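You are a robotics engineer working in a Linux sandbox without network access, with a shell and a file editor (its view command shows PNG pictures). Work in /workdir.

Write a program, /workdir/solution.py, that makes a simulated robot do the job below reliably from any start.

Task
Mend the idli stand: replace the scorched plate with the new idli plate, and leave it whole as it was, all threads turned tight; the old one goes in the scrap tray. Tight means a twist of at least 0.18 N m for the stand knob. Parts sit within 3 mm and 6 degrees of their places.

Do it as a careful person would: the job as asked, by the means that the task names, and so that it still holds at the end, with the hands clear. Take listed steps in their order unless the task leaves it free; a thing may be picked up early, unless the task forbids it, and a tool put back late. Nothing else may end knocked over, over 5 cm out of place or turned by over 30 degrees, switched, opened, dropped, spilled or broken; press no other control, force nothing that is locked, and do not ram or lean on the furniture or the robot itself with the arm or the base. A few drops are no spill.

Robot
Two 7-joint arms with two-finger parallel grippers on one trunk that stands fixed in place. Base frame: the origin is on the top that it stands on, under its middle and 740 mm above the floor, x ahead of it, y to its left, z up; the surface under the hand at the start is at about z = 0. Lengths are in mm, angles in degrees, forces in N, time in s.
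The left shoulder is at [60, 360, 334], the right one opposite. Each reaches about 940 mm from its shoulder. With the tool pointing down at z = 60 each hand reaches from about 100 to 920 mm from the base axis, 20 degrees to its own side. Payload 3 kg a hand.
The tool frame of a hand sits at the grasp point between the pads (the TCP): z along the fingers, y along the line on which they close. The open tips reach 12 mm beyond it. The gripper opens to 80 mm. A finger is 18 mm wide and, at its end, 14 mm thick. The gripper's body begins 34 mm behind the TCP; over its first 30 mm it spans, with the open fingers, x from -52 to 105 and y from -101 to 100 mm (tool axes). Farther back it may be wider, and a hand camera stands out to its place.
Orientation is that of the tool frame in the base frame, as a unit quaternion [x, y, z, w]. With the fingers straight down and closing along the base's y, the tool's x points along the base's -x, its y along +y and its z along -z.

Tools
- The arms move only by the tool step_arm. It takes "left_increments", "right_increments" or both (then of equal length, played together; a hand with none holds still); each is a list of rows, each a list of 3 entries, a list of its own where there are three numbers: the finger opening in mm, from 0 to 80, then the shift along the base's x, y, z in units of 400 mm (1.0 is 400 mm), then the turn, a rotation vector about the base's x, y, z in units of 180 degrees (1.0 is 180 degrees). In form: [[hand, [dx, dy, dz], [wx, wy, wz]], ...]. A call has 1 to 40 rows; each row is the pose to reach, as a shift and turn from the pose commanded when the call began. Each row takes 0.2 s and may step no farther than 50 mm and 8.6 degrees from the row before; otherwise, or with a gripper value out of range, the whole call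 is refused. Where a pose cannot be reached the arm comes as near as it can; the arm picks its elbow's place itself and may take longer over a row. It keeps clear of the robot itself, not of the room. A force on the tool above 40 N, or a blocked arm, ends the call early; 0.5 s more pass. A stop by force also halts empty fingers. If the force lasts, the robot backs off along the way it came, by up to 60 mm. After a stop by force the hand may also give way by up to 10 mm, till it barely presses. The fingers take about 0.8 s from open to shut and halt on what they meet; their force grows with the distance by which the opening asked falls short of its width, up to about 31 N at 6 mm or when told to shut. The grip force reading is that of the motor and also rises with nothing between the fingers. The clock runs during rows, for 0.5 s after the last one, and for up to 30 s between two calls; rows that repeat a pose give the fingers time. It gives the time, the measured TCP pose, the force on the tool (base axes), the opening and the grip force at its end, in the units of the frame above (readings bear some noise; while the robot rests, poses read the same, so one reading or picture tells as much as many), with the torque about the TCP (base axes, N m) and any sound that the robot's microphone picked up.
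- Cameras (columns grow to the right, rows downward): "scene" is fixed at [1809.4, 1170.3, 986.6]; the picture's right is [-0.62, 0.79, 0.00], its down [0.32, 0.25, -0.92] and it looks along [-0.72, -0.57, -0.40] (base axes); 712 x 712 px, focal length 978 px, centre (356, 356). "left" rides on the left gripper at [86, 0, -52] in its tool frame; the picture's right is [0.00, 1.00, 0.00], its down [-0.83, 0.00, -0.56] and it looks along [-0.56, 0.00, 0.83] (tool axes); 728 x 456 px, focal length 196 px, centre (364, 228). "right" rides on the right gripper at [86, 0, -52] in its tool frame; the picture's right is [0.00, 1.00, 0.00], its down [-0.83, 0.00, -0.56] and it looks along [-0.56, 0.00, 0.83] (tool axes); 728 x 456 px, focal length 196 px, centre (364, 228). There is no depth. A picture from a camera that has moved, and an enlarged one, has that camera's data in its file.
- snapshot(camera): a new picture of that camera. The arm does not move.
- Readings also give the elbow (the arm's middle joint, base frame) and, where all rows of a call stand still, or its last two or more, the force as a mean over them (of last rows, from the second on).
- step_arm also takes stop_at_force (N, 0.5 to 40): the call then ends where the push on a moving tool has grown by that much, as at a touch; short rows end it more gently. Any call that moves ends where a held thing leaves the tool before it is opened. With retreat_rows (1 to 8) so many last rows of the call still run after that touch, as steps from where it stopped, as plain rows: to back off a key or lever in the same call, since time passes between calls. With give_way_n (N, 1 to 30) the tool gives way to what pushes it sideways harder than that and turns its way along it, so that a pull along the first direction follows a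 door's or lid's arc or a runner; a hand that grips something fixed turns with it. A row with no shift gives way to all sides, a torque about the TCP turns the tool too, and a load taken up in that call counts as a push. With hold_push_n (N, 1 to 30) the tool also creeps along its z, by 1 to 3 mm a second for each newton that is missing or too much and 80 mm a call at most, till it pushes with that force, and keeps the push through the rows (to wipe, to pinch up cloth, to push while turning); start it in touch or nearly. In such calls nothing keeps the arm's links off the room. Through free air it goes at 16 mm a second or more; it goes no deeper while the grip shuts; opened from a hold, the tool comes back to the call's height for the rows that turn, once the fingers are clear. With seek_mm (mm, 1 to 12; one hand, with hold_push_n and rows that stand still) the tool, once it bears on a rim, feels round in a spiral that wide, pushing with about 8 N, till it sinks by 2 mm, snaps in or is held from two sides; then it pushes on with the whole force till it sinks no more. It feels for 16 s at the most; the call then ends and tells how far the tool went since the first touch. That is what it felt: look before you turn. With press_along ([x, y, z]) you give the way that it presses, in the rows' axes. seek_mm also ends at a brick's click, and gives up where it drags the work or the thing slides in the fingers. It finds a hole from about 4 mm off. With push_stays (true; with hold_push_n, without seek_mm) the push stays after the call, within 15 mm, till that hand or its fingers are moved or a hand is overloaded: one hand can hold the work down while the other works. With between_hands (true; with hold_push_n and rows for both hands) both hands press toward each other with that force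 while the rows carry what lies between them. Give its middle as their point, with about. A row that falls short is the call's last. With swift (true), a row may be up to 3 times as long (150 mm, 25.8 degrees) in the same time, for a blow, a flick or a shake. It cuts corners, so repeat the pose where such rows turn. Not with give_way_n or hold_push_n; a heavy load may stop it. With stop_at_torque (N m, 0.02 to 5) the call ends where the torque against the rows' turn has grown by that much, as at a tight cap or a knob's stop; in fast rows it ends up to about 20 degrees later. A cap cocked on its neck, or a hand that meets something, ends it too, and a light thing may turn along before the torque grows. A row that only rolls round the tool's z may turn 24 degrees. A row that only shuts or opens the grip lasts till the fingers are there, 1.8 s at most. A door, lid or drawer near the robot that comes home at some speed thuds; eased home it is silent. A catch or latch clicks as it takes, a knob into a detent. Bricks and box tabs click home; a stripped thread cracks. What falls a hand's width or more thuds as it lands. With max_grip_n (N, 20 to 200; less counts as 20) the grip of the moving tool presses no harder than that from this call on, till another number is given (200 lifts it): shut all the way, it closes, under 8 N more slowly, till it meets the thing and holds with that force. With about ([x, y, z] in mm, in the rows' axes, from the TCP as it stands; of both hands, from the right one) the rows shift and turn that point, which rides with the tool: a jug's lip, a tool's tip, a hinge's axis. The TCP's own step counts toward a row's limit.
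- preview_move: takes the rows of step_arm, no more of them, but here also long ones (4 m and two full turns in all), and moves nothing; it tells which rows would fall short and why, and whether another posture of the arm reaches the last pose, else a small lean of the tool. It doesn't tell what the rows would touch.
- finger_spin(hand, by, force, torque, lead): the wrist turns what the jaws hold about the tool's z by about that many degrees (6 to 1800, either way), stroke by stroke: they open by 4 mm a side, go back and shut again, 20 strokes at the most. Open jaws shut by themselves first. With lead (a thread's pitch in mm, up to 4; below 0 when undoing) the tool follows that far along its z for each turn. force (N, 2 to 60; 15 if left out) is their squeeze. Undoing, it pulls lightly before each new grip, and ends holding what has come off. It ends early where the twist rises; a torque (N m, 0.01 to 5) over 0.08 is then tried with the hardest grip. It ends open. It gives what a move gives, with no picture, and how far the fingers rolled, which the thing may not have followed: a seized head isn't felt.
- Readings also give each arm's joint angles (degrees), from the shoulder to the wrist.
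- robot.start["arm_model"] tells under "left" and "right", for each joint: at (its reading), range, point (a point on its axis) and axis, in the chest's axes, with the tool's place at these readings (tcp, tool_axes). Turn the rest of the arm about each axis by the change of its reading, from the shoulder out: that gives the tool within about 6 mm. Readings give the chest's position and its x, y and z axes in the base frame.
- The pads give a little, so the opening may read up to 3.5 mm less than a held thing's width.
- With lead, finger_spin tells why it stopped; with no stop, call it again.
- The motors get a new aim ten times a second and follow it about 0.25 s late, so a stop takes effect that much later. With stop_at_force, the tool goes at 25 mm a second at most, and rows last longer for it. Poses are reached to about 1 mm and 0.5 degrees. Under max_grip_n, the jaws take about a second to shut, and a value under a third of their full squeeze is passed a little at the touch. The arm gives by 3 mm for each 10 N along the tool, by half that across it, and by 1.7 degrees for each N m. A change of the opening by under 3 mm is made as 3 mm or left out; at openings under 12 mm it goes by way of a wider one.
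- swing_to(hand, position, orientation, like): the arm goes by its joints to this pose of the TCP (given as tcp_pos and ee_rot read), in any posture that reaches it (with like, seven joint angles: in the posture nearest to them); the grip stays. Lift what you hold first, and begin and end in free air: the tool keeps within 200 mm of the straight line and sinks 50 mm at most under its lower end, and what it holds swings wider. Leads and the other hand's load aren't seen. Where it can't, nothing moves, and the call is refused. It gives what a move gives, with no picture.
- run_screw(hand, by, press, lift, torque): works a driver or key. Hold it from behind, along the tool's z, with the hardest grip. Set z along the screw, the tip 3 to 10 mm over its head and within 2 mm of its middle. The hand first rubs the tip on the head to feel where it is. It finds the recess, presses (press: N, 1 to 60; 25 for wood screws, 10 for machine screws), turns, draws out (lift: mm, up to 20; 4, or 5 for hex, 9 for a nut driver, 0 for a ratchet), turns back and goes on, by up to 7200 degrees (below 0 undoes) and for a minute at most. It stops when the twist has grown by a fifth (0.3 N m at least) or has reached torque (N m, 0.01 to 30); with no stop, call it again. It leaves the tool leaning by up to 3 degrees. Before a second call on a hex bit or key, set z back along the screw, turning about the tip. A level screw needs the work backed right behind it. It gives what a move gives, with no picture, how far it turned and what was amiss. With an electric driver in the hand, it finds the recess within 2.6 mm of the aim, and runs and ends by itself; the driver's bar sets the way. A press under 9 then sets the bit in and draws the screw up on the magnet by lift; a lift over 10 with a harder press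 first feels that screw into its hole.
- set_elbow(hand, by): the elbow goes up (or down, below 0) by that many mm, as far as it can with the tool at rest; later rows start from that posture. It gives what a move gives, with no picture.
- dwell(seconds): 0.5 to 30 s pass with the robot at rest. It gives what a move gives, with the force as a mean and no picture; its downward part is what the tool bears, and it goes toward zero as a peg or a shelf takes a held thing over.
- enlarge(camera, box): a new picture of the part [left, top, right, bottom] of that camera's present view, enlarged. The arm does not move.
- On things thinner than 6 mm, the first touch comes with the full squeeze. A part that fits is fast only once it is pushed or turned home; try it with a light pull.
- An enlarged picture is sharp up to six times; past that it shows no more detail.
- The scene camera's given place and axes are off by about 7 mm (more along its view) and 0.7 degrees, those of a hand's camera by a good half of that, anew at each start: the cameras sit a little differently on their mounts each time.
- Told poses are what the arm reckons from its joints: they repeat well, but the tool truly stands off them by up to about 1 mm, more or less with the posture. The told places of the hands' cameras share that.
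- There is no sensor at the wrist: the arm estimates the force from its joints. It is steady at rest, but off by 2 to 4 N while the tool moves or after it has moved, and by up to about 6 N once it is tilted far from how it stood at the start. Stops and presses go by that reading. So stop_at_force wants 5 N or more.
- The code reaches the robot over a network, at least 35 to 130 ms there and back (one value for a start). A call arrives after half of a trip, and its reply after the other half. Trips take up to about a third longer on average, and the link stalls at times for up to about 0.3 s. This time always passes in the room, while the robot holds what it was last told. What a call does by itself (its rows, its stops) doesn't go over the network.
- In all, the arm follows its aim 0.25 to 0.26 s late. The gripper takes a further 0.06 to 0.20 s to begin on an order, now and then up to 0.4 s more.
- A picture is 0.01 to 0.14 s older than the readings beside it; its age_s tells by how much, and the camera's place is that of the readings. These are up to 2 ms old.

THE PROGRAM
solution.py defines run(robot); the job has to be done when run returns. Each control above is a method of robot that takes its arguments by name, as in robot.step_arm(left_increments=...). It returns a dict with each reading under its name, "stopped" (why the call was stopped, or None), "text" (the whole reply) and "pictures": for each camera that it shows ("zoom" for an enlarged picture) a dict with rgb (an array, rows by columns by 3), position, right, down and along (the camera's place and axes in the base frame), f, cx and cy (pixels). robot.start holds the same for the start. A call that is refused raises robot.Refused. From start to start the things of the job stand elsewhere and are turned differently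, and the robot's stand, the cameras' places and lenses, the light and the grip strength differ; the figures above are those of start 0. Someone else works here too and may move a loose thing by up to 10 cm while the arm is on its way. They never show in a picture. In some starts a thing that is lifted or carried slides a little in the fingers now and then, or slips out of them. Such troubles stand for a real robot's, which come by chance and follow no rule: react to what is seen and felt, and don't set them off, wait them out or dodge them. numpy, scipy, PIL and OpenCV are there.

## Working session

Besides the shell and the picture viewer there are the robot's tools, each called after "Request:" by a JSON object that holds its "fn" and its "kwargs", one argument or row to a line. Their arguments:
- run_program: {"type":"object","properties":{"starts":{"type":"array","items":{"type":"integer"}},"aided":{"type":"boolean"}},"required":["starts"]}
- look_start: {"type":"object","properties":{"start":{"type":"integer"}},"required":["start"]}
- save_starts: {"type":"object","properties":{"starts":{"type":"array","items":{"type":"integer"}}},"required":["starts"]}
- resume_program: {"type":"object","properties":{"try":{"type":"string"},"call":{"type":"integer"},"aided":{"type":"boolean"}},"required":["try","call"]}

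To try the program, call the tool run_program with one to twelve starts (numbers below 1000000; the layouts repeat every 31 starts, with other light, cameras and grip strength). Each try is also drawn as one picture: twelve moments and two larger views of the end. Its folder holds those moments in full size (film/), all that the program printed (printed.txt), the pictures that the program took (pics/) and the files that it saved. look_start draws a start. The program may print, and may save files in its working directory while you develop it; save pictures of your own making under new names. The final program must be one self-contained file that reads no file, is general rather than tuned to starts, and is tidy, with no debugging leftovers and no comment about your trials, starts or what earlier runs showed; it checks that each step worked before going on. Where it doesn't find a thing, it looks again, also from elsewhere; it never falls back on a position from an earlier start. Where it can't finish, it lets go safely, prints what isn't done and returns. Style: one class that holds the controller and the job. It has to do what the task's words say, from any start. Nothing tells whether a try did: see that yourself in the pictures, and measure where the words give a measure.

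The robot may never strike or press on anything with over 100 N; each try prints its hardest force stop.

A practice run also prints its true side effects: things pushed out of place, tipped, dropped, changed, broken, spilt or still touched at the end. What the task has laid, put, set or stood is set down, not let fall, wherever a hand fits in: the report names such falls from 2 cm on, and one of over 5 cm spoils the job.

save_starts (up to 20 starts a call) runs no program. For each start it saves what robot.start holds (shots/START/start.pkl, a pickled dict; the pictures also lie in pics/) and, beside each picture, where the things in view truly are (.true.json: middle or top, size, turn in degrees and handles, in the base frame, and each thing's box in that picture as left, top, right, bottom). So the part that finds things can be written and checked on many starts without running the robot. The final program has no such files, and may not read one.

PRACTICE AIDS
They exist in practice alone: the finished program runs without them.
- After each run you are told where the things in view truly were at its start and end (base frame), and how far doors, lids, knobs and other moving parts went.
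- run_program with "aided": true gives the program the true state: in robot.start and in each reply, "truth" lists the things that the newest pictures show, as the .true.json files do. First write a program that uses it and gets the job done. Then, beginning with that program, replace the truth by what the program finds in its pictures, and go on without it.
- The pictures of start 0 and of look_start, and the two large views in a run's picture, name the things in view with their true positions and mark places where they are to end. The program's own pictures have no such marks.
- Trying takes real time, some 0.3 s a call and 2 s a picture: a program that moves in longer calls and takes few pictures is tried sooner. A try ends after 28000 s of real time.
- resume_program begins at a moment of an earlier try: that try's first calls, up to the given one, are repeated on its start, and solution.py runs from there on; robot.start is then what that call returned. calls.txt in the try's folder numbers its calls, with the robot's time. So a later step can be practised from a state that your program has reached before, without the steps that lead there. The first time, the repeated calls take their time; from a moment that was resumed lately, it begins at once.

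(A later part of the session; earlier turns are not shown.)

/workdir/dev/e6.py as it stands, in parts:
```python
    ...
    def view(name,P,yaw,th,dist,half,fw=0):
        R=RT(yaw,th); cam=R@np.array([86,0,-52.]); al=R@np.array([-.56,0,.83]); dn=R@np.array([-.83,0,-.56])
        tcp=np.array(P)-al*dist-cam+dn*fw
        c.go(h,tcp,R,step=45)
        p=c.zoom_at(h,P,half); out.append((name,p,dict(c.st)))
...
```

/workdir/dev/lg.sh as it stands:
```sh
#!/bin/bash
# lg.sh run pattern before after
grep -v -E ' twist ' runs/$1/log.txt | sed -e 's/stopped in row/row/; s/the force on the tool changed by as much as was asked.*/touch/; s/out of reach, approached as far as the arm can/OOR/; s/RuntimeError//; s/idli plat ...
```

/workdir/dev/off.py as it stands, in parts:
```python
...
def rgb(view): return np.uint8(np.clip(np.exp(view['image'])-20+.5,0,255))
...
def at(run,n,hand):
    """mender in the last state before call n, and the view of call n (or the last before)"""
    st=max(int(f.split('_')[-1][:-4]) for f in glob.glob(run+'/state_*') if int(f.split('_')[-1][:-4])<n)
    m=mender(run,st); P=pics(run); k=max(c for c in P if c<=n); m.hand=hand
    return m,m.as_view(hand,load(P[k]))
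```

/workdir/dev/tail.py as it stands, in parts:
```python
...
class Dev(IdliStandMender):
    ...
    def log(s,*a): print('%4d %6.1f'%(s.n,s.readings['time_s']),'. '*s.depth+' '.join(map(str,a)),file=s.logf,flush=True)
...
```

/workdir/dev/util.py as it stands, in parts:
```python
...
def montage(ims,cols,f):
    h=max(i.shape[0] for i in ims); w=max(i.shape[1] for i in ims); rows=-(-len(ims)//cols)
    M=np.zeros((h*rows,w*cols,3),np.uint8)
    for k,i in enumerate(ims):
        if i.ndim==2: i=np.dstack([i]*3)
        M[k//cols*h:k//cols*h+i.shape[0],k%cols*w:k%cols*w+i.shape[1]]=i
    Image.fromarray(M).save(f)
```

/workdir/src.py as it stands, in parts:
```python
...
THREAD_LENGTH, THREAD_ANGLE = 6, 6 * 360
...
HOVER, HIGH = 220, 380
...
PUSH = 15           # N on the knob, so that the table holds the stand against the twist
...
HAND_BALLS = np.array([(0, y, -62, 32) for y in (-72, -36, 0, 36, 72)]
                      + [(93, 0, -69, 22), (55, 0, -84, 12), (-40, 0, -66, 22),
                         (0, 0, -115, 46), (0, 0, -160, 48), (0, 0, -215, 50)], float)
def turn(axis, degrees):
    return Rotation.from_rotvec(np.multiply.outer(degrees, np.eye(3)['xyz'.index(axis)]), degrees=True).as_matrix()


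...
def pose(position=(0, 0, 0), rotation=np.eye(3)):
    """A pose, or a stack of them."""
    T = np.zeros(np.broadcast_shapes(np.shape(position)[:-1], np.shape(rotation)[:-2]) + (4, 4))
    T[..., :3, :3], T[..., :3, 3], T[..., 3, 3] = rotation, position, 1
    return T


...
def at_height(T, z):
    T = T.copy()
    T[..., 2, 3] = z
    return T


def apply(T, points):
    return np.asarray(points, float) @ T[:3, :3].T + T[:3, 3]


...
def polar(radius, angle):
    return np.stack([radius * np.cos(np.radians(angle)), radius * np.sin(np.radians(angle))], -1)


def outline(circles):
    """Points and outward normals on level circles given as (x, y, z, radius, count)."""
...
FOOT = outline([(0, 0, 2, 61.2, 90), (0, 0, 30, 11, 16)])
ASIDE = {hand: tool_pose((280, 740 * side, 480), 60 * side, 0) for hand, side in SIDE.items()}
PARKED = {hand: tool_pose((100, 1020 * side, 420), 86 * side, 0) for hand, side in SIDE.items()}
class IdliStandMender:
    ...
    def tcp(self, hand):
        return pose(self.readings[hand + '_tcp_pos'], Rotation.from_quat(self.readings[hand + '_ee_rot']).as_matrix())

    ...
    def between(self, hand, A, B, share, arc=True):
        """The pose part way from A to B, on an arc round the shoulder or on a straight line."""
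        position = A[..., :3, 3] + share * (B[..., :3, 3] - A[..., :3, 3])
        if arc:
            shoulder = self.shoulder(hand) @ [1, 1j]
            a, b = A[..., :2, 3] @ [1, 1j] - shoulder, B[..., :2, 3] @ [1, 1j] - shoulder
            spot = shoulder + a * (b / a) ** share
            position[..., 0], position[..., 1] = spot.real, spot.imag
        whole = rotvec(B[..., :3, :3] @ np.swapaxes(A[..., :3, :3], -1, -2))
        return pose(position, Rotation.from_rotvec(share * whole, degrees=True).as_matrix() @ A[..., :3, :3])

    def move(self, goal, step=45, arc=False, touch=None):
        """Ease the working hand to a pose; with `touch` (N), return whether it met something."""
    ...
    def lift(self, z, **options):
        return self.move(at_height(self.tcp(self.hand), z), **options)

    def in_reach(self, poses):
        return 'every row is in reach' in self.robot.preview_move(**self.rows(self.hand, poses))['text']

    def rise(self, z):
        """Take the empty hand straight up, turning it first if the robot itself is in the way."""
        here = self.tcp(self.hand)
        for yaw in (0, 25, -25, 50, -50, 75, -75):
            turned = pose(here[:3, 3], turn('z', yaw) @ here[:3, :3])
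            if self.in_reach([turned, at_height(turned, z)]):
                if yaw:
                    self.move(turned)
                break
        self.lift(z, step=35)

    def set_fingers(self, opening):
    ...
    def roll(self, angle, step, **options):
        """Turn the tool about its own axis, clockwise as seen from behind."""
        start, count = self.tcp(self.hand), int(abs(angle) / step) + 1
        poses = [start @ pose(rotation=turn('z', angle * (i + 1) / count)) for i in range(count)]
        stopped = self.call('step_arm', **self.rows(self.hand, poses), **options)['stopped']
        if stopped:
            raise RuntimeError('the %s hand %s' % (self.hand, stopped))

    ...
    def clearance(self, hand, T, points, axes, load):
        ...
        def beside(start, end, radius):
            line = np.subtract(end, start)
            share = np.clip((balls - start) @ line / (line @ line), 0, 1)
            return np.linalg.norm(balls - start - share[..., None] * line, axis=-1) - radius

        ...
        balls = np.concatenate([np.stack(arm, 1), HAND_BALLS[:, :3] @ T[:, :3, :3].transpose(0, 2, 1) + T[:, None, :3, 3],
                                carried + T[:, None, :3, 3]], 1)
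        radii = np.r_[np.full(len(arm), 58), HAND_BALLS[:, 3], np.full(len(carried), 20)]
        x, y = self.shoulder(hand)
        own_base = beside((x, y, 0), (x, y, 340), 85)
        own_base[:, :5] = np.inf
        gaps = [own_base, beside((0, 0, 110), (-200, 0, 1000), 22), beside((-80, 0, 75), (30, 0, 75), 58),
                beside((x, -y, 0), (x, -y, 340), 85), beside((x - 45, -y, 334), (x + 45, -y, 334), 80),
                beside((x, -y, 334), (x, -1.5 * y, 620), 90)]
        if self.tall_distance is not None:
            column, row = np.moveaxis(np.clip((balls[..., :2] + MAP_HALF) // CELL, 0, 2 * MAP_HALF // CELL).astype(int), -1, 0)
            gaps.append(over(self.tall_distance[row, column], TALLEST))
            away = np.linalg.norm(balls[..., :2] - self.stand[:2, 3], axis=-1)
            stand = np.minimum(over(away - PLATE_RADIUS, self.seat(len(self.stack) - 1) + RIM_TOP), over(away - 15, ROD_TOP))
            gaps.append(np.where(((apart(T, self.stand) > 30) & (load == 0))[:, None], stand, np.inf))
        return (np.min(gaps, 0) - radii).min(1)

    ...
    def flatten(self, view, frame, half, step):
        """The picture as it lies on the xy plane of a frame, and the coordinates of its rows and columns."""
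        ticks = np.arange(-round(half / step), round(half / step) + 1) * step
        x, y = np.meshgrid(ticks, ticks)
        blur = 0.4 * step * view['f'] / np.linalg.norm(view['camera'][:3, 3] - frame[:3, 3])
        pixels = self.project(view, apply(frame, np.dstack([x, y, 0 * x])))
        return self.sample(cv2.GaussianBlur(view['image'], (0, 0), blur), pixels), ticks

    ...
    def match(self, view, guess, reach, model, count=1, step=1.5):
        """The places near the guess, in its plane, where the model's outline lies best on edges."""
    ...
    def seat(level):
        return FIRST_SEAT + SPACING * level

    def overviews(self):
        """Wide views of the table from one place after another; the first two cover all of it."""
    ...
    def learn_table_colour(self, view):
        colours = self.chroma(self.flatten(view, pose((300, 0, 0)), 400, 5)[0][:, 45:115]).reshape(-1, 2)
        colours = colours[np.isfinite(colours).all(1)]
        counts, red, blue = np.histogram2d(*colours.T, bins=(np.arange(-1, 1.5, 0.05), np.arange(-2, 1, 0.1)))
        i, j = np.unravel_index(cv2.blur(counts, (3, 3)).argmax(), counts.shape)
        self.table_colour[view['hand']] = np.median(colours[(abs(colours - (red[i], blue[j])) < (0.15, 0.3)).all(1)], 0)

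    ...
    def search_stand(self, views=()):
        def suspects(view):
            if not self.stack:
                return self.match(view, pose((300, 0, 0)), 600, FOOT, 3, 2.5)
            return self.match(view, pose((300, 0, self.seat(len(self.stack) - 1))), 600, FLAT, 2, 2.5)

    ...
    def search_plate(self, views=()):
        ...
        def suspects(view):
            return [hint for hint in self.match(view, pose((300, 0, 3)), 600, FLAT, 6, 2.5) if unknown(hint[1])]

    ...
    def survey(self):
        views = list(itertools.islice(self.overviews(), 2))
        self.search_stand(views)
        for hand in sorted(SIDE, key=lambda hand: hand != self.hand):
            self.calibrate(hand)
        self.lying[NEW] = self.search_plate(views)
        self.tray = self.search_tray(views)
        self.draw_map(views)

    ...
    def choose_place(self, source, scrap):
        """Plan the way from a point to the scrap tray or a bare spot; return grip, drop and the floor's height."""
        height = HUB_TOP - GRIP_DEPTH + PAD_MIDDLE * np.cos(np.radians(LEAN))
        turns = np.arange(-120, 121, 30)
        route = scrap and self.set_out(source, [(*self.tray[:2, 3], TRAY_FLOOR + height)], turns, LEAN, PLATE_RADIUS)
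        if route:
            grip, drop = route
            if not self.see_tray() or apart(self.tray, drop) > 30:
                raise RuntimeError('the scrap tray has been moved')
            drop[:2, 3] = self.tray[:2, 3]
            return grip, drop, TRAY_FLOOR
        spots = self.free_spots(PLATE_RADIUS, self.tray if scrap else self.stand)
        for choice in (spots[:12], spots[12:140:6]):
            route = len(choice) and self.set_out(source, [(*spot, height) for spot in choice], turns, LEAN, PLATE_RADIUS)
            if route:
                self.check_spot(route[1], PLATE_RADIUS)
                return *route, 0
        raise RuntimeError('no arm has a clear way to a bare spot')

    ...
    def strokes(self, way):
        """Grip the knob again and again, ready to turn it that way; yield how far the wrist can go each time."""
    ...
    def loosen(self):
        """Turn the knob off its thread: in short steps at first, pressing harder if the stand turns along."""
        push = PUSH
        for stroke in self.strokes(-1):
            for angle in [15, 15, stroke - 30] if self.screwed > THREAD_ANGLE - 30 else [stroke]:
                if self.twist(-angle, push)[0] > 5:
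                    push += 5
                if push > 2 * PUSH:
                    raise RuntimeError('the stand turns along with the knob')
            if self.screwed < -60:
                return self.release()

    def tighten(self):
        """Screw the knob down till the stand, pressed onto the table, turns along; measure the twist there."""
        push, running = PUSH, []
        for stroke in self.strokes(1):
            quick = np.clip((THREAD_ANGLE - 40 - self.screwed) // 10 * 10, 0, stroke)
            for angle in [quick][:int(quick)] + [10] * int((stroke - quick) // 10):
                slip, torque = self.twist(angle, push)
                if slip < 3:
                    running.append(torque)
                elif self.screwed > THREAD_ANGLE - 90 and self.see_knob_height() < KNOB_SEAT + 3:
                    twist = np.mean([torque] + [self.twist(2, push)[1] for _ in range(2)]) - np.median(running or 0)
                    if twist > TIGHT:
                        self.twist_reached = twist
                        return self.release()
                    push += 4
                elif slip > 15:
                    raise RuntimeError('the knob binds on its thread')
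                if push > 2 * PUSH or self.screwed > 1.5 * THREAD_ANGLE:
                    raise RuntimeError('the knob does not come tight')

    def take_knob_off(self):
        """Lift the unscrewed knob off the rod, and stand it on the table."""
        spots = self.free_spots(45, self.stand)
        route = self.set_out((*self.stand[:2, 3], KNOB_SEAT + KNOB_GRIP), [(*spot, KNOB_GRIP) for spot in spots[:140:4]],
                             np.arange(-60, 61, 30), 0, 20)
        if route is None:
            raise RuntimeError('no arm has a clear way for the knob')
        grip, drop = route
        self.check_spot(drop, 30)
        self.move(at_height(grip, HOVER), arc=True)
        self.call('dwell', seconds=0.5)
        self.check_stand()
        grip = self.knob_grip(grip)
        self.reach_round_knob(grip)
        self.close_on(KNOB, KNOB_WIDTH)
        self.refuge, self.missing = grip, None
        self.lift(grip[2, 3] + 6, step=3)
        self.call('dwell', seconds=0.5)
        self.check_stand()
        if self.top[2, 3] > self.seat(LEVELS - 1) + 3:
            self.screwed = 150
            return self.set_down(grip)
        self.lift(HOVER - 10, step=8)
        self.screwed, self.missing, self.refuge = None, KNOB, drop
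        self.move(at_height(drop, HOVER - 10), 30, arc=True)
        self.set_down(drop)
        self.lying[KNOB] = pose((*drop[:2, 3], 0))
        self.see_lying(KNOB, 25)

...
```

View /tmp/a.png

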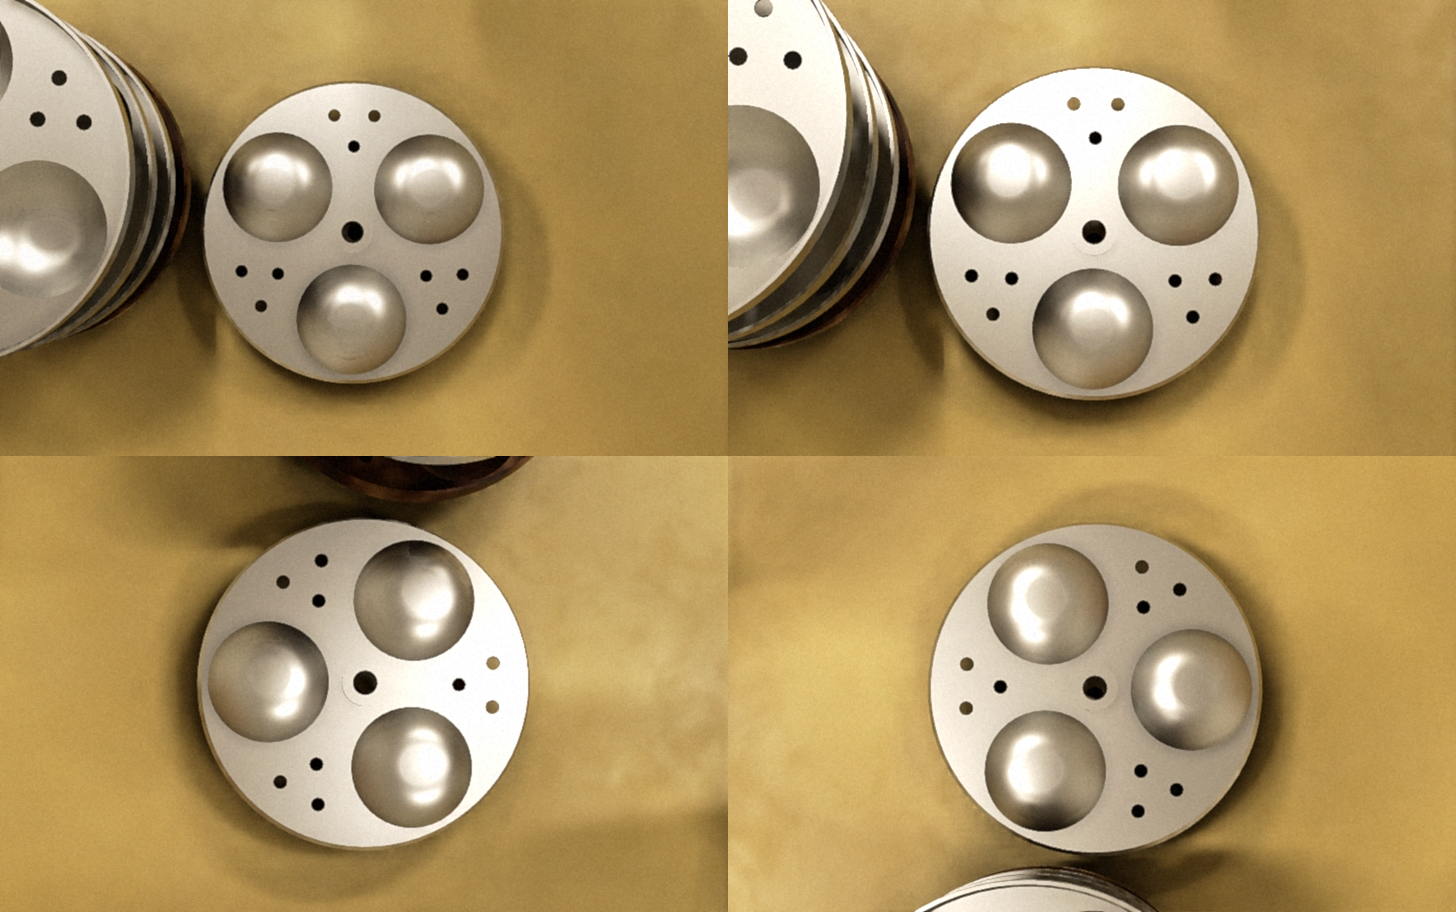

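```bash
cd /workdir && dev/lg.sh 024_start4 ' ! ' 14 12; echo; dev/lg.sh 024_start28 ' ! ' 6 6; echo; dev/lg.sh 024_start30 ' ! ' 10 30
```

```text
 151  211.2 . see_l -> 4 <132.4 -188.3 108.2 y-1.7 t0.3> False q0.68
 157  219.6 . see_l -> 4 <132.4 -188.0 108.1 y-1.7 t0.0> False q0.72
 163  227.7 . see_l -> 4 <132.9 -187.9 108.2 y-1.0 t0.2> False q0.71
 169  236.5 . see_l -> 4 <132.6 -188.0 107.9 y-1.1 t0.0> False q0.73
 174  240.6 TRUTH foot [132, -188, 82] y-91 t0 | p [252, -2, 21] y-107 t0 | p [132, -187, 69] y-31 t0 | p [133, -187, 99] y-91 t0 | p [133, -187, 129] y-31 t0 | knob [133, -187, 169] y-7 t0 | ched plate [132, -187, 39] y-91 t0
 174  240.6 > take_knob_off
 175  240.6 . PREVIEW left hand would fall short: row 2 (row 2: the arm would meet the other arm; short by 132.0 mm and 0.0 degrees; another posture of the arm reaches the last pose)
 176  240.6 . PREVIEW left hand would fall short: row 2 (row 2: the arm would meet the other arm; short by 130.0 mm and 0.0 degrees; another posture of the arm reaches the last pose)
 177  240.6 . PREVIEW left hand would fall short: row 1, 2 (row 1: the arm would meet the other arm; short by 0.0 mm and 17.0 degrees; another posture of the arm reaches the last pose)
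 178  240.6 . PREVIEW left hand would fall short: row 1, 2 (row 1: the arm would meet the robot's body; short by 0.0 mm and 19.0 degrees; another posture of the arm reaches the last pose)
 179  240.6 . PREVIEW left hand would fall short: row 1, 2 (row 1: the arm would meet the other arm; short by 0.0 mm and 42.0 degrees; another posture of the arm reaches the last pose)
 180  240.6 . PREVIEW left hand would fall short: row 1, 2 (row 1: the arm would meet the robot's body; short by 0.0 mm and 44.0 degrees; another posture of the arm reaches the last pose)
 181  240.6 . PREVIEW left hand would fall short: row 1, 2 (row 1: the arm would meet the other arm; short by 0.0 mm and 67.0 degrees; another posture of the arm reaches the last pose)
 182  240.6 . EXTRA {'left hand OOR': 'row 3 (row 3: the arm would meet the other arm; short by 16.0 mm and 0.0 degrees)'}
 182  243.7 . ! take_knob_off ('the left hand fell short of its goal') at ['take_knob_off', 'set_out', 'swing', 'rise', 'lift', 'move'] <132.7 -185.8 248.7 y30.3 t0.5> 79.6
 182  243.7 > recover
 187  246.3 . PREVIEW left hand would fall short: row 2 (row 2: the arm would meet the other arm; short by 131.0 mm and 0.0 degrees; another posture of the arm reaches the last pose)
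 188  246.3 . PREVIEW left hand would fall short: row 2 (row 2: the arm would meet the other arm; short by 130.0 mm and 0.0 degrees; another posture of the arm reaches the last pose)
 189  246.3 . PREVIEW left hand would fall short: row 1, 2 (row 1: the arm would meet the other arm; short by 0.0 mm and 25.0 degrees; another posture of the arm reaches the last pose)
 190  246.3 . PREVIEW left hand would fall short: row 1, 2 (row 1: the arm would meet the other arm; short by 0.0 mm and 25.0 degrees; another posture of the arm reaches the last pose)
 191  246.3 . PREVIEW left hand would fall short: row 1, 2 (row 1: the arm would meet the other arm; short by 0.0 mm and 50.0 degrees; another posture of the arm reaches the last pose)
 192  246.3 . PREVIEW left hand would fall short: row 1, 2 (row 1: the arm would meet the other arm; short by 0.0 mm and 50.0 degrees; another posture of the arm reaches the last pose)
 193  246.3 . PREVIEW left hand would fall short: row 1, 2 (row 1: the arm would meet the other arm; short by 0.0 mm and 75.0 degrees; another posture of the arm reaches the last pose)
 194  246.3 . EXTRA {'left hand OOR': 'row 1 (row 1: the arm would meet the other arm; short by 9.0 mm and 0.0 degrees)'}
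 194  247.5 . ! recover ('the left hand fell short of its goal') at ['recover', 'go_over', 'swing', 'rise', 'lift', 'move'] <132.6 -185.9 248.6 y30.3 t0.5> 79.6
 194  247.5 > recover
 199  250.1 . PREVIEW left hand would fall short: row 2 (row 2: the arm would meet the other arm; short by 131.0 mm and 0.0 degrees; another posture of the arm reaches the last pose)

 243  368.0 . STOP step_arm left [150.0, 537.0, 37.5] F [0.7, 1.1, 1.7] M [0.19, 0.24, -0.04] w 21.0 row 9 (left hand): touch
 248  375.4 . see_lying l plate 4 25 -> <150.3 534.8 0.3 y23.9 t0.2> q0.80
 249  375.4 TRUTH foot [311, 193, 82] y-62 t0 | p [264, 309, 22] y-106 t2 | p [311, 194, 70] y-5 t3 | p [311, 194, 100] y-66 t2 | p [150, 535, 21] y-6 t0 | knob [220, 45, 13] y-4 t0 | ched plate [311, 194, 40] y-65 t3
 249  375.4 > unstack
 249  375.4 . set_out l -> None [-46 -26 -23 161  -2  85  13]
 249  375.4 . set_out l -> None [-46 -26 -23 161  -2  85  13]
 249  375.4 . ! unstack ('no arm has a clear way to a bare spot') at ['unstack', 'choose_place'] <149.6 536.2 220.4 y75.2 t42.1> 80.1
 249  375.4 > recover
 258  387.1 . see_l -> 3 <311.6 194.4 79.2 y84.1 t2.6> False q0.65
 259  387.1 TRUTH foot [311, 193, 82] y-62 t0 | p [264, 309, 22] y-106 t2 | p [311, 194, 70] y-5 t3 | p [311, 194, 100] y-66 t2 | p [150, 535, 21] y-6 t0 | knob [220, 45, 13] y-4 t0 | ched plate [311, 194, 40] y-65 t3
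 259  387.1 > unstack
 259  387.1 . set_out l -> None [ 31 -15   1 126   1 103   2]
 259  387.1 . set_out l -> None [ 31 -15   1 126   1 103   2]

 513  754.5 . STOP step_arm left [64.9, 169.1, 146.4] F [-1.2, -0.8, 1.4] M [0.13, 0.01, -0.15] w 20.2 row 5 (left hand): touch
 518  760.2 . see_l -> 4 <64.2 170.5 108.1 y79.3 t0.0> False q0.92
 519  760.2 TRUTH foot [64, 171, 82] y-131 t0 | p [64, 171, 39] y-131 t0 | p [64, 171, 69] y-71 t0 | p [64, 170, 99] y-131 t0 | p [64, 170, 129] y-71 t0 | knob [289, 81, 13] y-48 t0 | ched plate [261, -241, 25] y-70 t0
 519  760.2 > put_knob_on
 528  782.2 . set_out r -> (<289.2 80.0 17.0 y75.0 t0.0>,<64.2 170.5 167.0 y75.0 t0.0>) [ 69   6  21 129  -3  45  17]
 529  782.2 . see_r -> 4 <65.0 170.0 108.2 y79.2 t0.1> False q0.89
 533  786.8 . see_lying r knob 110 -> <289.3 79.8 0.0 y-0.0 t0.0> q0.89
 536  789.4 . see_lying r knob 20 -> <289.0 79.7 0.0 y-0.0 t0.0> q0.89
 545  800.0 . close_on r knob 28.60 -> None <289.1 79.7 17.1 y75.0 t0.3> 30.0 42.2
 546  800.0 . STOP step_arm right [289.3, 79.6, 115.7] F [-0.6, -0.7, 0.2] M [0.18, -0.08, -0.13] w 0.0 row 9 (right hand): the held thing left the tool; the commanded pose is now the measured one {}
 546  802.2 . ! put_knob_on ('the right hand row 9 (right hand): the held thing left the tool; the commanded pose is now the measured one') at ['put_knob_on', 'lift', 'move'] <289.3 79.6 115.7 y75.0 t0.3> 0.0
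 546  802.2 > recover
 558  826.2 . see_l -> 4 <64.5 170.5 108.0 y79.3 t0.3> False q0.71
 558  826.2 . > search_knob
 572  851.6 TRUTH foot [64, 171, 82] y-131 t0 | p [64, 171, 39] y-131 t0 | p [64, 171, 69] y-71 t0 | p [64, 170, 99] y-131 t0 | p [64, 170, 129] y-71 t0 | knob [142, 43, 14] y-124 t90 | ched plate [261, -241, 25] y-70 t0
 572  851.6 > put_knob_on
 576  857.4 . set_out r -> (<141.6 42.8 17.0 y165.0 t0.0>,<64.4 170.5 167.0 y165.0 t0.0>) [ 82   6   7 130  -1  45 -75]
 577  857.4 . see_r -> 4 <65.1 170.3 107.9 y79.2 t0.1> False q0.88
 581  861.2 . see_lying r knob 110 -> <142.7 43.5 0.0 y-0.0 t0.0> q0.88
 584  864.0 . see_lying r knob 20 -> <143.5 43.9 0.0 y-0.0 t0.0> q0.88
 590  872.3 . ! put_knob_on ('the fingers missed the knob') at ['put_knob_on', 'close_on'] <143.8 44.1 16.9 y165.1 t0.3> 32.4
 590  872.3 > recover
 602  897.7 . see_l -> 4 <64.3 170.9 107.7 y79.3 t0.3> False q0.71
 603  897.7 TRUTH foot [64, 171, 82] y-131 t0 | p [64, 171, 39] y-131 t0 | p [64, 171, 69] y-71 t0 | p [64, 170, 99] y-131 t0 | p [64, 170, 129] y-71 t0 | knob [142, 43, 14] y-124 t90 | ched plate [261, -241, 25] y-70 t0
 603  897.7 > put_knob_on
 610  917.9 . set_out r -> (<143.5 43.9 17.0 y165.0 t0.0>,<64.2 170.9 167.0 y135.0 t0.0>) [ 76   6  13 129  -2  45 -44]
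 611  917.9 . see_r -> 4 <65.3 170.2 108.0 y79.2 t0.1> False q0.86
 615  921.8 . see_lying r knob 110 -> <143.2 43.7 0.0 y-0.0 t0.0> q0.86
 618  924.5 . see_lying r knob 20 -> <143.5 44.2 0.0 y-0.0 t0.0> q0.86
 626  934.6 . ! put_knob_on ('the fingers missed the knob') at ['put_knob_on', 'close_on'] <142.9 44.5 16.9 y164.8 t0.2> 32.4
 626  934.6 > recover
 638  959.8 . see_l -> 4 <64.2 170.7 108.0 y79.4 t0.3> False q0.77
 639  959.8 TRUTH foot [64, 171, 82] y-131 t0 | p [64, 171, 39] y-131 t0 | p [64, 171, 69] y-71 t0 | p [64, 170, 99] y-131 t0 | p [64, 170, 129] y-71 t0 | knob [142, 43, 14] y-124 t90 | ched plate [261, -241, 25] y-70 t0
 639  959.8 > put_knob_on
 646  980.3 . set_out r -> (<143.5 44.2 17.0 y165.0 t0.0>,<64.2 170.7 167.0 y165.0 t0.0>) [ 73   6  17 130  -2  45 -74]
 647  980.3 . see_r -> 4 <65.3 170.4 108.0 y79.2 t0.1> False q0.88
 651  984.2 . see_lying r knob 110 -> <143.1 44.0 0.0 y-0.0 t0.0> q0.88
 654  986.9 . see_lying r knob 20 -> <144.3 44.4 0.0 y-0.0 t0.0> q0.88
 662  996.9 . ! put_knob_on ('the fingers missed the knob') at ['put_knob_on', 'close_on'] <143.3 44.4 17.6 y165.1 t0.3> 32.4
 662  996.9 > recover
 674 1022.1 . see_l -> 4 <64.7 170.5 107.7 y79.3 t0.3> False q0.74
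```

```bash
cd /workdir && cp src.py dev/src_v3.py && python - <<'E'
s=open('src.py').read()
def rep(a,b):
    global s
    assert s.count(a)==1,(s.count(a),a)
    s=s.replace(a,b)
rep('''        """The pose part way from A to B, on an arc round the shoulder or on a straight line."""
        position = A[..., :3, 3] + share * (B[..., :3, 3] - A[..., :3, 3])
        if arc:
            shoulder = self.shoulder(hand) @ [1, 1j]
            a, b = A[..., :2, 3] @ [1, 1j] - shoulder, B[..., :2, 3] @ [1, 1j] - shoulder
            spot = shoulder + a * (b / a) ** share
            position[..., 0], position[..., 1] = spot.real, spot.imag
''','''        """The pose part way from A to B, on a line that is straight or that bends round the shoulder."""
        position = A[..., :3, 3] + share * (B[..., :3, 3] - A[..., :3, 3])
        if arc:
            shoulder = self.shoulder(hand)
            a, b, line = ((spot[..., :2] - shoulder) @ [1, 1j] for spot in (A[..., 3], B[..., 3], position))
            bend = a * (b / a) ** share
            position[..., :2] = shoulder + polar(np.maximum(abs(line), np.minimum(abs(bend), 300)), np.angle(bend, deg=True))
''')
rep('''        """Take the empty hand straight up, turning it first if the robot itself is in the way."""
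        here = self.tcp(self.hand)
        for yaw in (0, 25, -25, 50, -50, 75, -75):
            turned = pose(here[:3, 3], turn('z', yaw) @ here[:3, :3])
            if self.in_reach([turned, at_height(turned, z)]):
                if yaw:
                    self.move(turned)
                break
        self.lift(z, step=35)
''','''        """Take the empty hand up; where the robot is in the way, turned first or toward the table's middle."""
        here = self.tcp(self.hand)
        shares = (0, 0.5, 1) if here[2, 3] > HOVER - 10 else (0,)
        for yaw, share in itertools.product((0, 25, -25, 50, -50, 75, -75), shares):
            turned = pose(here[:3, 3], turn('z', yaw) @ here[:3, :3])
            goal = pose((*here[:2, 3] + share * (MIDDLE[:2, 3] - here[:2, 3]), z), turned[:3, :3])
            if self.in_reach([turned, goal]):
                if yaw:
                    self.move(turned)
                return self.move(goal, 35)
        return self.lift(z, step=35)
''')
s=s.replace("pose((300, 0, 0))","MIDDLE").replace("pose((300, 0, self.seat(len(self.stack) - 1)))","at_height(MIDDLE, self.seat(len(self.stack) - 1))").replace("pose((300, 0, 3))","at_height(MIDDLE, 3)")
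rep("ASIDE = {","MIDDLE = pose((300, 0, 0))\nASIDE = {")
rep('''        poses = [start @ pose(rotation=turn('z', angle * (i + 1) / count)) for i in range(count)]
''','''        poses = [start @ pose(rotation=turn('z', angle * (i + 1) / count)) for i in range(count)]
        poses = [start] * (3 if 'hold_push_n' in options else 0) + poses
''')
rep('''                beside((x, -y, 334), (x, -1.5 * y, 620), 90)]
''','''                beside((x, -y, 334), (x, -1.5 * y, 620), 90)]
        gaps = np.min(gaps, 0)
        guarded = np.arange(len(radii)) < len(arm) + len(HAND_BALLS)  # what the robot keeps clear of itself by itself
        gaps = [np.maximum(gaps, guarded * (gaps + radii + 25) / 2)]
''')
rep("views = list(itertools.islice(self.overviews(), 2))","views = list(itertools.islice(self.overviews(), 4))")
rep("for choice in (spots[:12], spots[12:140:6]):","for choice in (spots[:12], spots[12::len(spots) // 30 + 1]):")
rep("for spot in spots[:140:4]],","for spot in spots[:280:7]],")
rep('''        push = PUSH
        for stroke in self.strokes(-1):''','''        push = 1.5 * PUSH
        for stroke in self.strokes(-1):''')
rep("                    push += 5\n","                    push += 3.5\n")
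rep('''            quick = np.clip((THREAD_ANGLE - 40 - self.screwed) // 10 * 10, 0, stroke)
            for angle in [quick][:int(quick)] + [10] * int((stroke - quick) // 10):
''','''            quick = np.clip((THREAD_ANGLE - 40 - self.screwed) // 10 * 10, 0, stroke)
            for angle in filter(None, [quick] + [10] * int((stroke - quick) // 10)):
''')
open('src.py','w').write(s)
E
python -c "
import sys; sys.path.insert(0,'dev')
from off import *
ims=[]
for r,cs in (('024_start30',(571,581,584,533,536)),('024_start19',(513,516,533,546))):
  for c in cs:
    m,v=at('runs/'+r,c,'right'); ims.append(cv2.resize(rgb(v),None,fx=.7,fy=.7,interpolation=cv2.INTER_AREA))
montage(ims,3,'/tmp/a.png')
"
```

```text
(no output)
```

View /tmp/a.png

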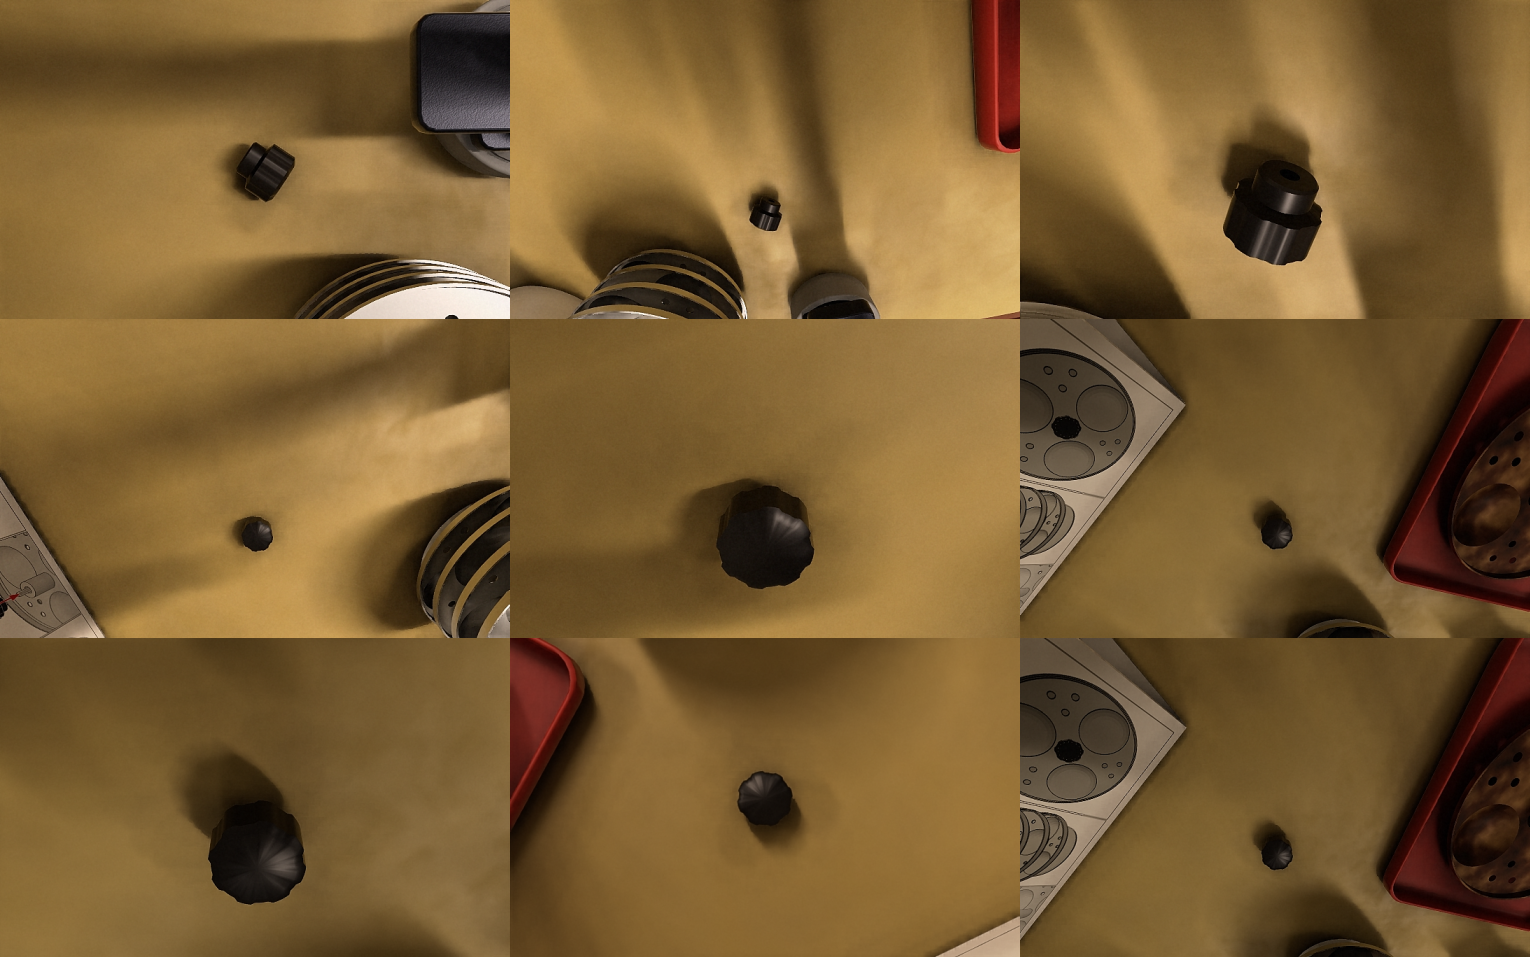

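```bash
cd /workdir && cat > dev/k1.py <<'E'
from off import *
import time
HEAD=outline([(0,0,-7.5,14.4,24),(0,0,7,14.4,24),(0,0,9,1,4)])[0]; NECK=outline([(0,0,-17,9.7,24),(0,0,-7.5,9.7,24)])[0]
RESTS=[pose((0,0,17)),pose((0,0,9),turn('x',180))]+[pose((0,0,14.4),turn('z',y)@turn('y',90)) for y in range(0,360,10)]
def sob(im): return np.dstack([cv2.Sobel(im,-1,1,0),cv2.Sobel(im,-1,0,1)])
def sil(view,frame,rest,step,size):
    eye=view['camera'][:3,3]-frame[:3,3]; mask=np.zeros((2*size+1,)*2,np.uint8)
    for part in (HEAD,NECK):
        p=apply(rest,part)-(0,0,frame[2,3])
        spots=eye[:2]+(p[:,:2]-eye[:2])*eye[2]/(eye[2]-p[:,2:])
        cv2.fillConvexPoly(mask,cv2.convexHull(np.int32((spots/step+size)*16)),255,cv2.LINE_8,4)
    return mask
def find(self,view,guess,reach,c=0.25):
    for reach,step in ((reach,1),(6,0.4)):
        frame=pose((*guess[:2,3],14)); size=int(32/step)
        flat,ticks=self.flatten(view,frame,reach+size*step,step)
        g=np.nan_to_num(sob(cv2.GaussianBlur(flat[...,:2].mean(2),(0,0),0.8)))/step
        g/=np.linalg.norm(g,axis=2,keepdims=True)+c
        S=[]
        for rest in RESTS:
            k=-sob(cv2.GaussianBlur(np.float32(sil(view,frame,rest,step,size)),(0,0),0.7))
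            S.append(cv2.matchTemplate(g,k/np.linalg.norm(k,axis=2).sum(),cv2.TM_CCORR))
        S=np.array(S); k,r,cc=np.unravel_index(S.argmax(),S.shape); t=ticks[size:-size]
        guess=pose((frame[0,3]+t[cc],frame[1,3]+t[r],0))@RESTS[k]
    return guess,S.max((1,2)),flat
if __name__=='__main__':
  ims=[]
  for r,cs,xy in (('024_start30',(571,581,584),(142,43)),('024_start30',(533,536),(289,81)),('024_start19',(513,516,533,546),(361,80))):
    for c in cs:
        m,v=at('runs/'+r,c,'right'); t=time.time()
        T,S,flat=find(m,v,pose((xy[0]+8,xy[1]-5,0)),40)
        print(r,c,T[:3,3].round(1),T[:3,2].round(2),S[:2].round(2),S[2:].max().round(2),'%.2f'%(time.time()-t))
        im=np.uint8(np.clip(np.nan_to_num(np.exp(flat)-20)*1.5,0,255)); im=cv2.resize(im,None,fx=2,fy=2)
        frame=pose((*T[:2,3],14)); fl,_=m.flatten(v,frame,38,.2); im=np.uint8(np.clip(np.nan_to_num(np.exp(fl)-20)*1.5,0,255))
        mk=sil(v,frame,pose((0,0,T[2,3]),T[:3,:3]),.2,190); cv2.drawContours(im,cv2.findContours(mk,0,1)[0],-1,(0,255,0),1); ims.append(im)
  montage(ims,5,'/tmp/a.png')
E
cd dev && cd .. && PYTHONPATH=dev python dev/k1.py
```

```text
Traceback (most recent call last):
  File "/workdir/dev/k1.py", line 1, in <module>
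    from off import *
  File "/workdir/dev/off.py", line 2, in <module>
    from util import *
  File "/workdir/dev/util.py", line 1, in <module>
    import numpy as np, json, cv2
ModuleNotFoundError: No module named 'cv2'
```

View /tmp/a.png

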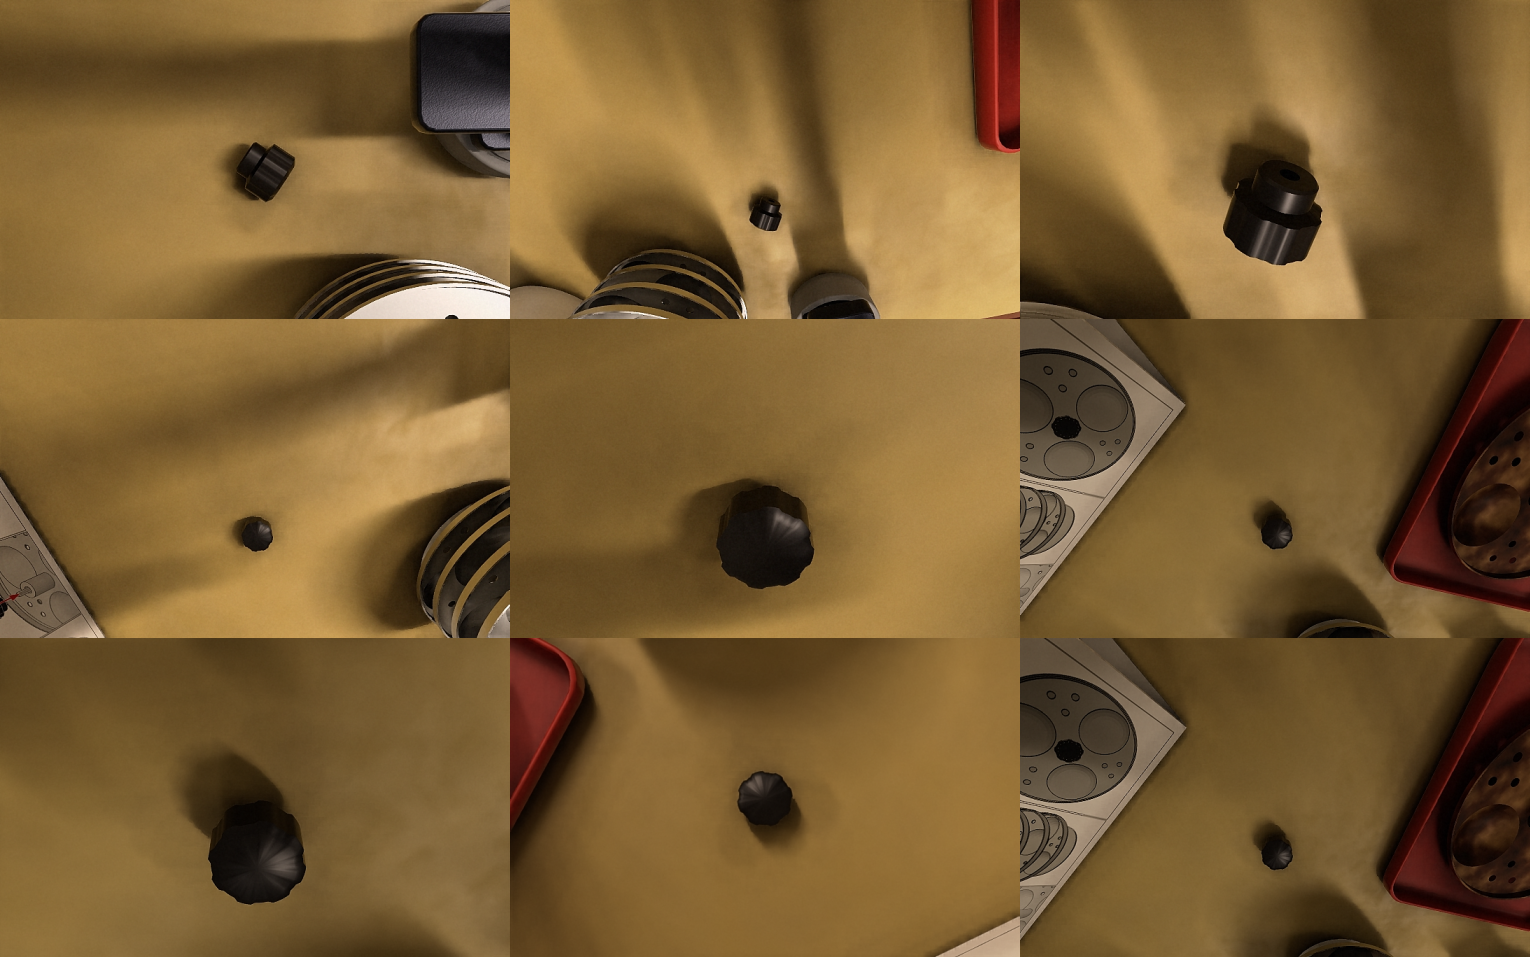

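```bash
cd /workdir && python dev/k1.py
```

```text
024_start30 571 [138.4  45.   14.4] [-0.87  0.5   0.  ] [0.54 0.55] 0.7 0.17
024_start30 581 [138.2  45.2  14.4] [-0.87  0.5   0.  ] [0.59 0.56] 0.68 0.17
024_start30 584 [138.8  44.6  14.4] [-0.87  0.5   0.  ] [0.71 0.61] 0.79 0.17
024_start30 533 [289.6  80.4  17. ] [0. 0. 1.] [0.65 0.57] 0.48 0.17
024_start30 536 [289.4  80.6  17. ] [0. 0. 1.] [0.84 0.63] 0.72 0.17
024_start19 513 [360.4  80.6  17. ] [0. 0. 1.] [0.7  0.52] 0.49 0.17
024_start19 516 [360.  81.  17.] [0. 0. 1.] [0.83 0.52] 0.67 0.18
024_start19 533 [363.   78.4  17. ] [0. 0. 1.] [0.64 0.55] 0.57 0.18
024_start19 546 [360.4  80.6  17. ] [0. 0. 1.] [0.7  0.54] 0.51 0.17
```

View /tmp/a.png

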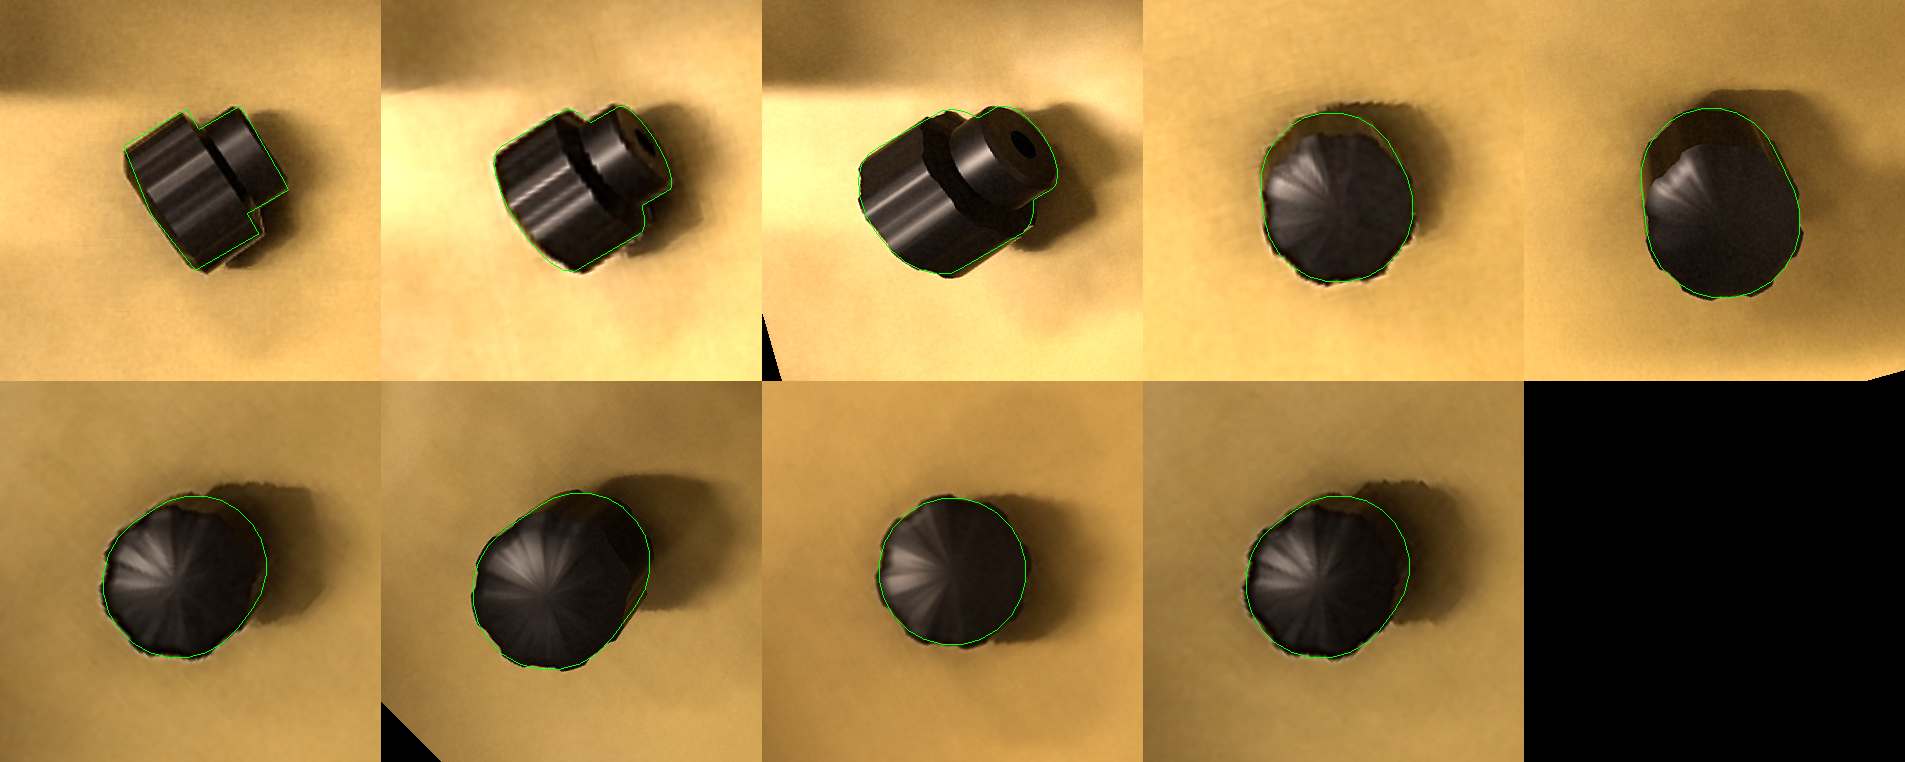

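```bash
cd /workdir && cat > dev/k2.py <<'E'
from k1 import *
import k1
data=[]
for r in sorted(glob.glob('runs/02[34]_*')):
    for l in open(r+'/log.txt'):
        mm=re.match(r' *(\d+) .*see_lying (\w) knob (\d+) -> <(\S+) (\S+)',l)
        if mm:
            c=int(mm[1]); m,v=at(r,c,'left' if mm[2]=='l' else 'right')
            data.append((r,c,m,v,pose((float(mm[4])+5,float(mm[5])-5,0)),'start30' in r and c>560))
data=[d for d in data if not(d[5] and d[1]>620)]
print(len(data))
for R,N,lo,hi,c in ((14.4,9.7,-7.5,7,.25),(14.7,9.5,-7.5,7,.25),(14.9,9.5,-7.5,7,.25),(14.7,9.5,-8,7.5,.25),(14.7,9.5,-7.5,7,.1),(14.7,9.5,-7.5,7,.5),(14.7,9.5,-7.5,7,1)):
    k1.HEAD=outline([(0,0,lo,R,24),(0,0,hi,R,24),(0,0,9,1,4)])[0]; k1.NECK=outline([(0,0,-17,N,24),(0,0,lo,N,24)])[0]
    up=[];ly=[]
    for r,cc,m,v,g,lying in data:
        T,S,_=find(m,v,g,20,c); (ly if lying else up).append((S[0],S[1],S[2:].max()))
    up,ly=np.array(up),np.array(ly)
    print(R,N,lo,hi,c,'up mean %.2f min %.2f | vs inv min %.2f mean %.2f vs ly min %.2f mean %.2f'%(up[:,0].mean(),up[:,0].min(),(up[:,0]/up[:,1]).min(),(up[:,0]/up[:,1]).mean(),(up[:,0]/up[:,2]).min(),(up[:,0]/up[:,2]).mean()),'| ly %.2f'%ly[:,2].mean(),(ly[:,2]/ly[:,:2].max(1)).round(2))
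E
python dev/k2.py
```

```text
69
14.4 9.7 -7.5 7 0.25 up mean 0.80 min 0.63 | vs inv min 0.90 mean 1.15 vs ly min 1.09 mean 1.27 | ly 0.73 [1.14 1.11 1.08 1.12]
14.7 9.5 -7.5 7 0.25 up mean 0.79 min 0.67 | vs inv min 0.91 mean 1.05 vs ly min 1.01 mean 1.26 | ly 0.74 [1.16 1.09 1.11 1.07]
14.9 9.5 -7.5 7 0.25 up mean 0.77 min 0.70 | vs inv min 0.85 mean 0.98 vs ly min 0.97 mean 1.21 | ly 0.72 [1.06 1.08 1.04 1.06]
14.7 9.5 -8 7.5 0.25 up mean 0.78 min 0.70 | vs inv min 0.89 mean 1.01 vs ly min 0.98 mean 1.18 | ly 0.74 [1.13 1.02 1.11 1.03]
14.7 9.5 -7.5 7 0.1 up mean 0.86 min 0.71 | vs inv min 0.93 mean 1.07 vs ly min 1.05 mean 1.22 | ly 0.78 [1.13 1.06 1.09 1.04]
14.7 9.5 -7.5 7 0.5 up mean 0.72 min 0.62 | vs inv min 0.88 mean 1.03 vs ly min 1.02 mean 1.28 | ly 0.69 [1.18 1.12 1.13 1.1 ]
14.7 9.5 -7.5 7 1 up mean 0.61 min 0.52 | vs inv min 0.85 mean 1.01 vs ly min 1.02 mean 1.28 | ly 0.61 [1.21 1.14 1.16 1.12]
```

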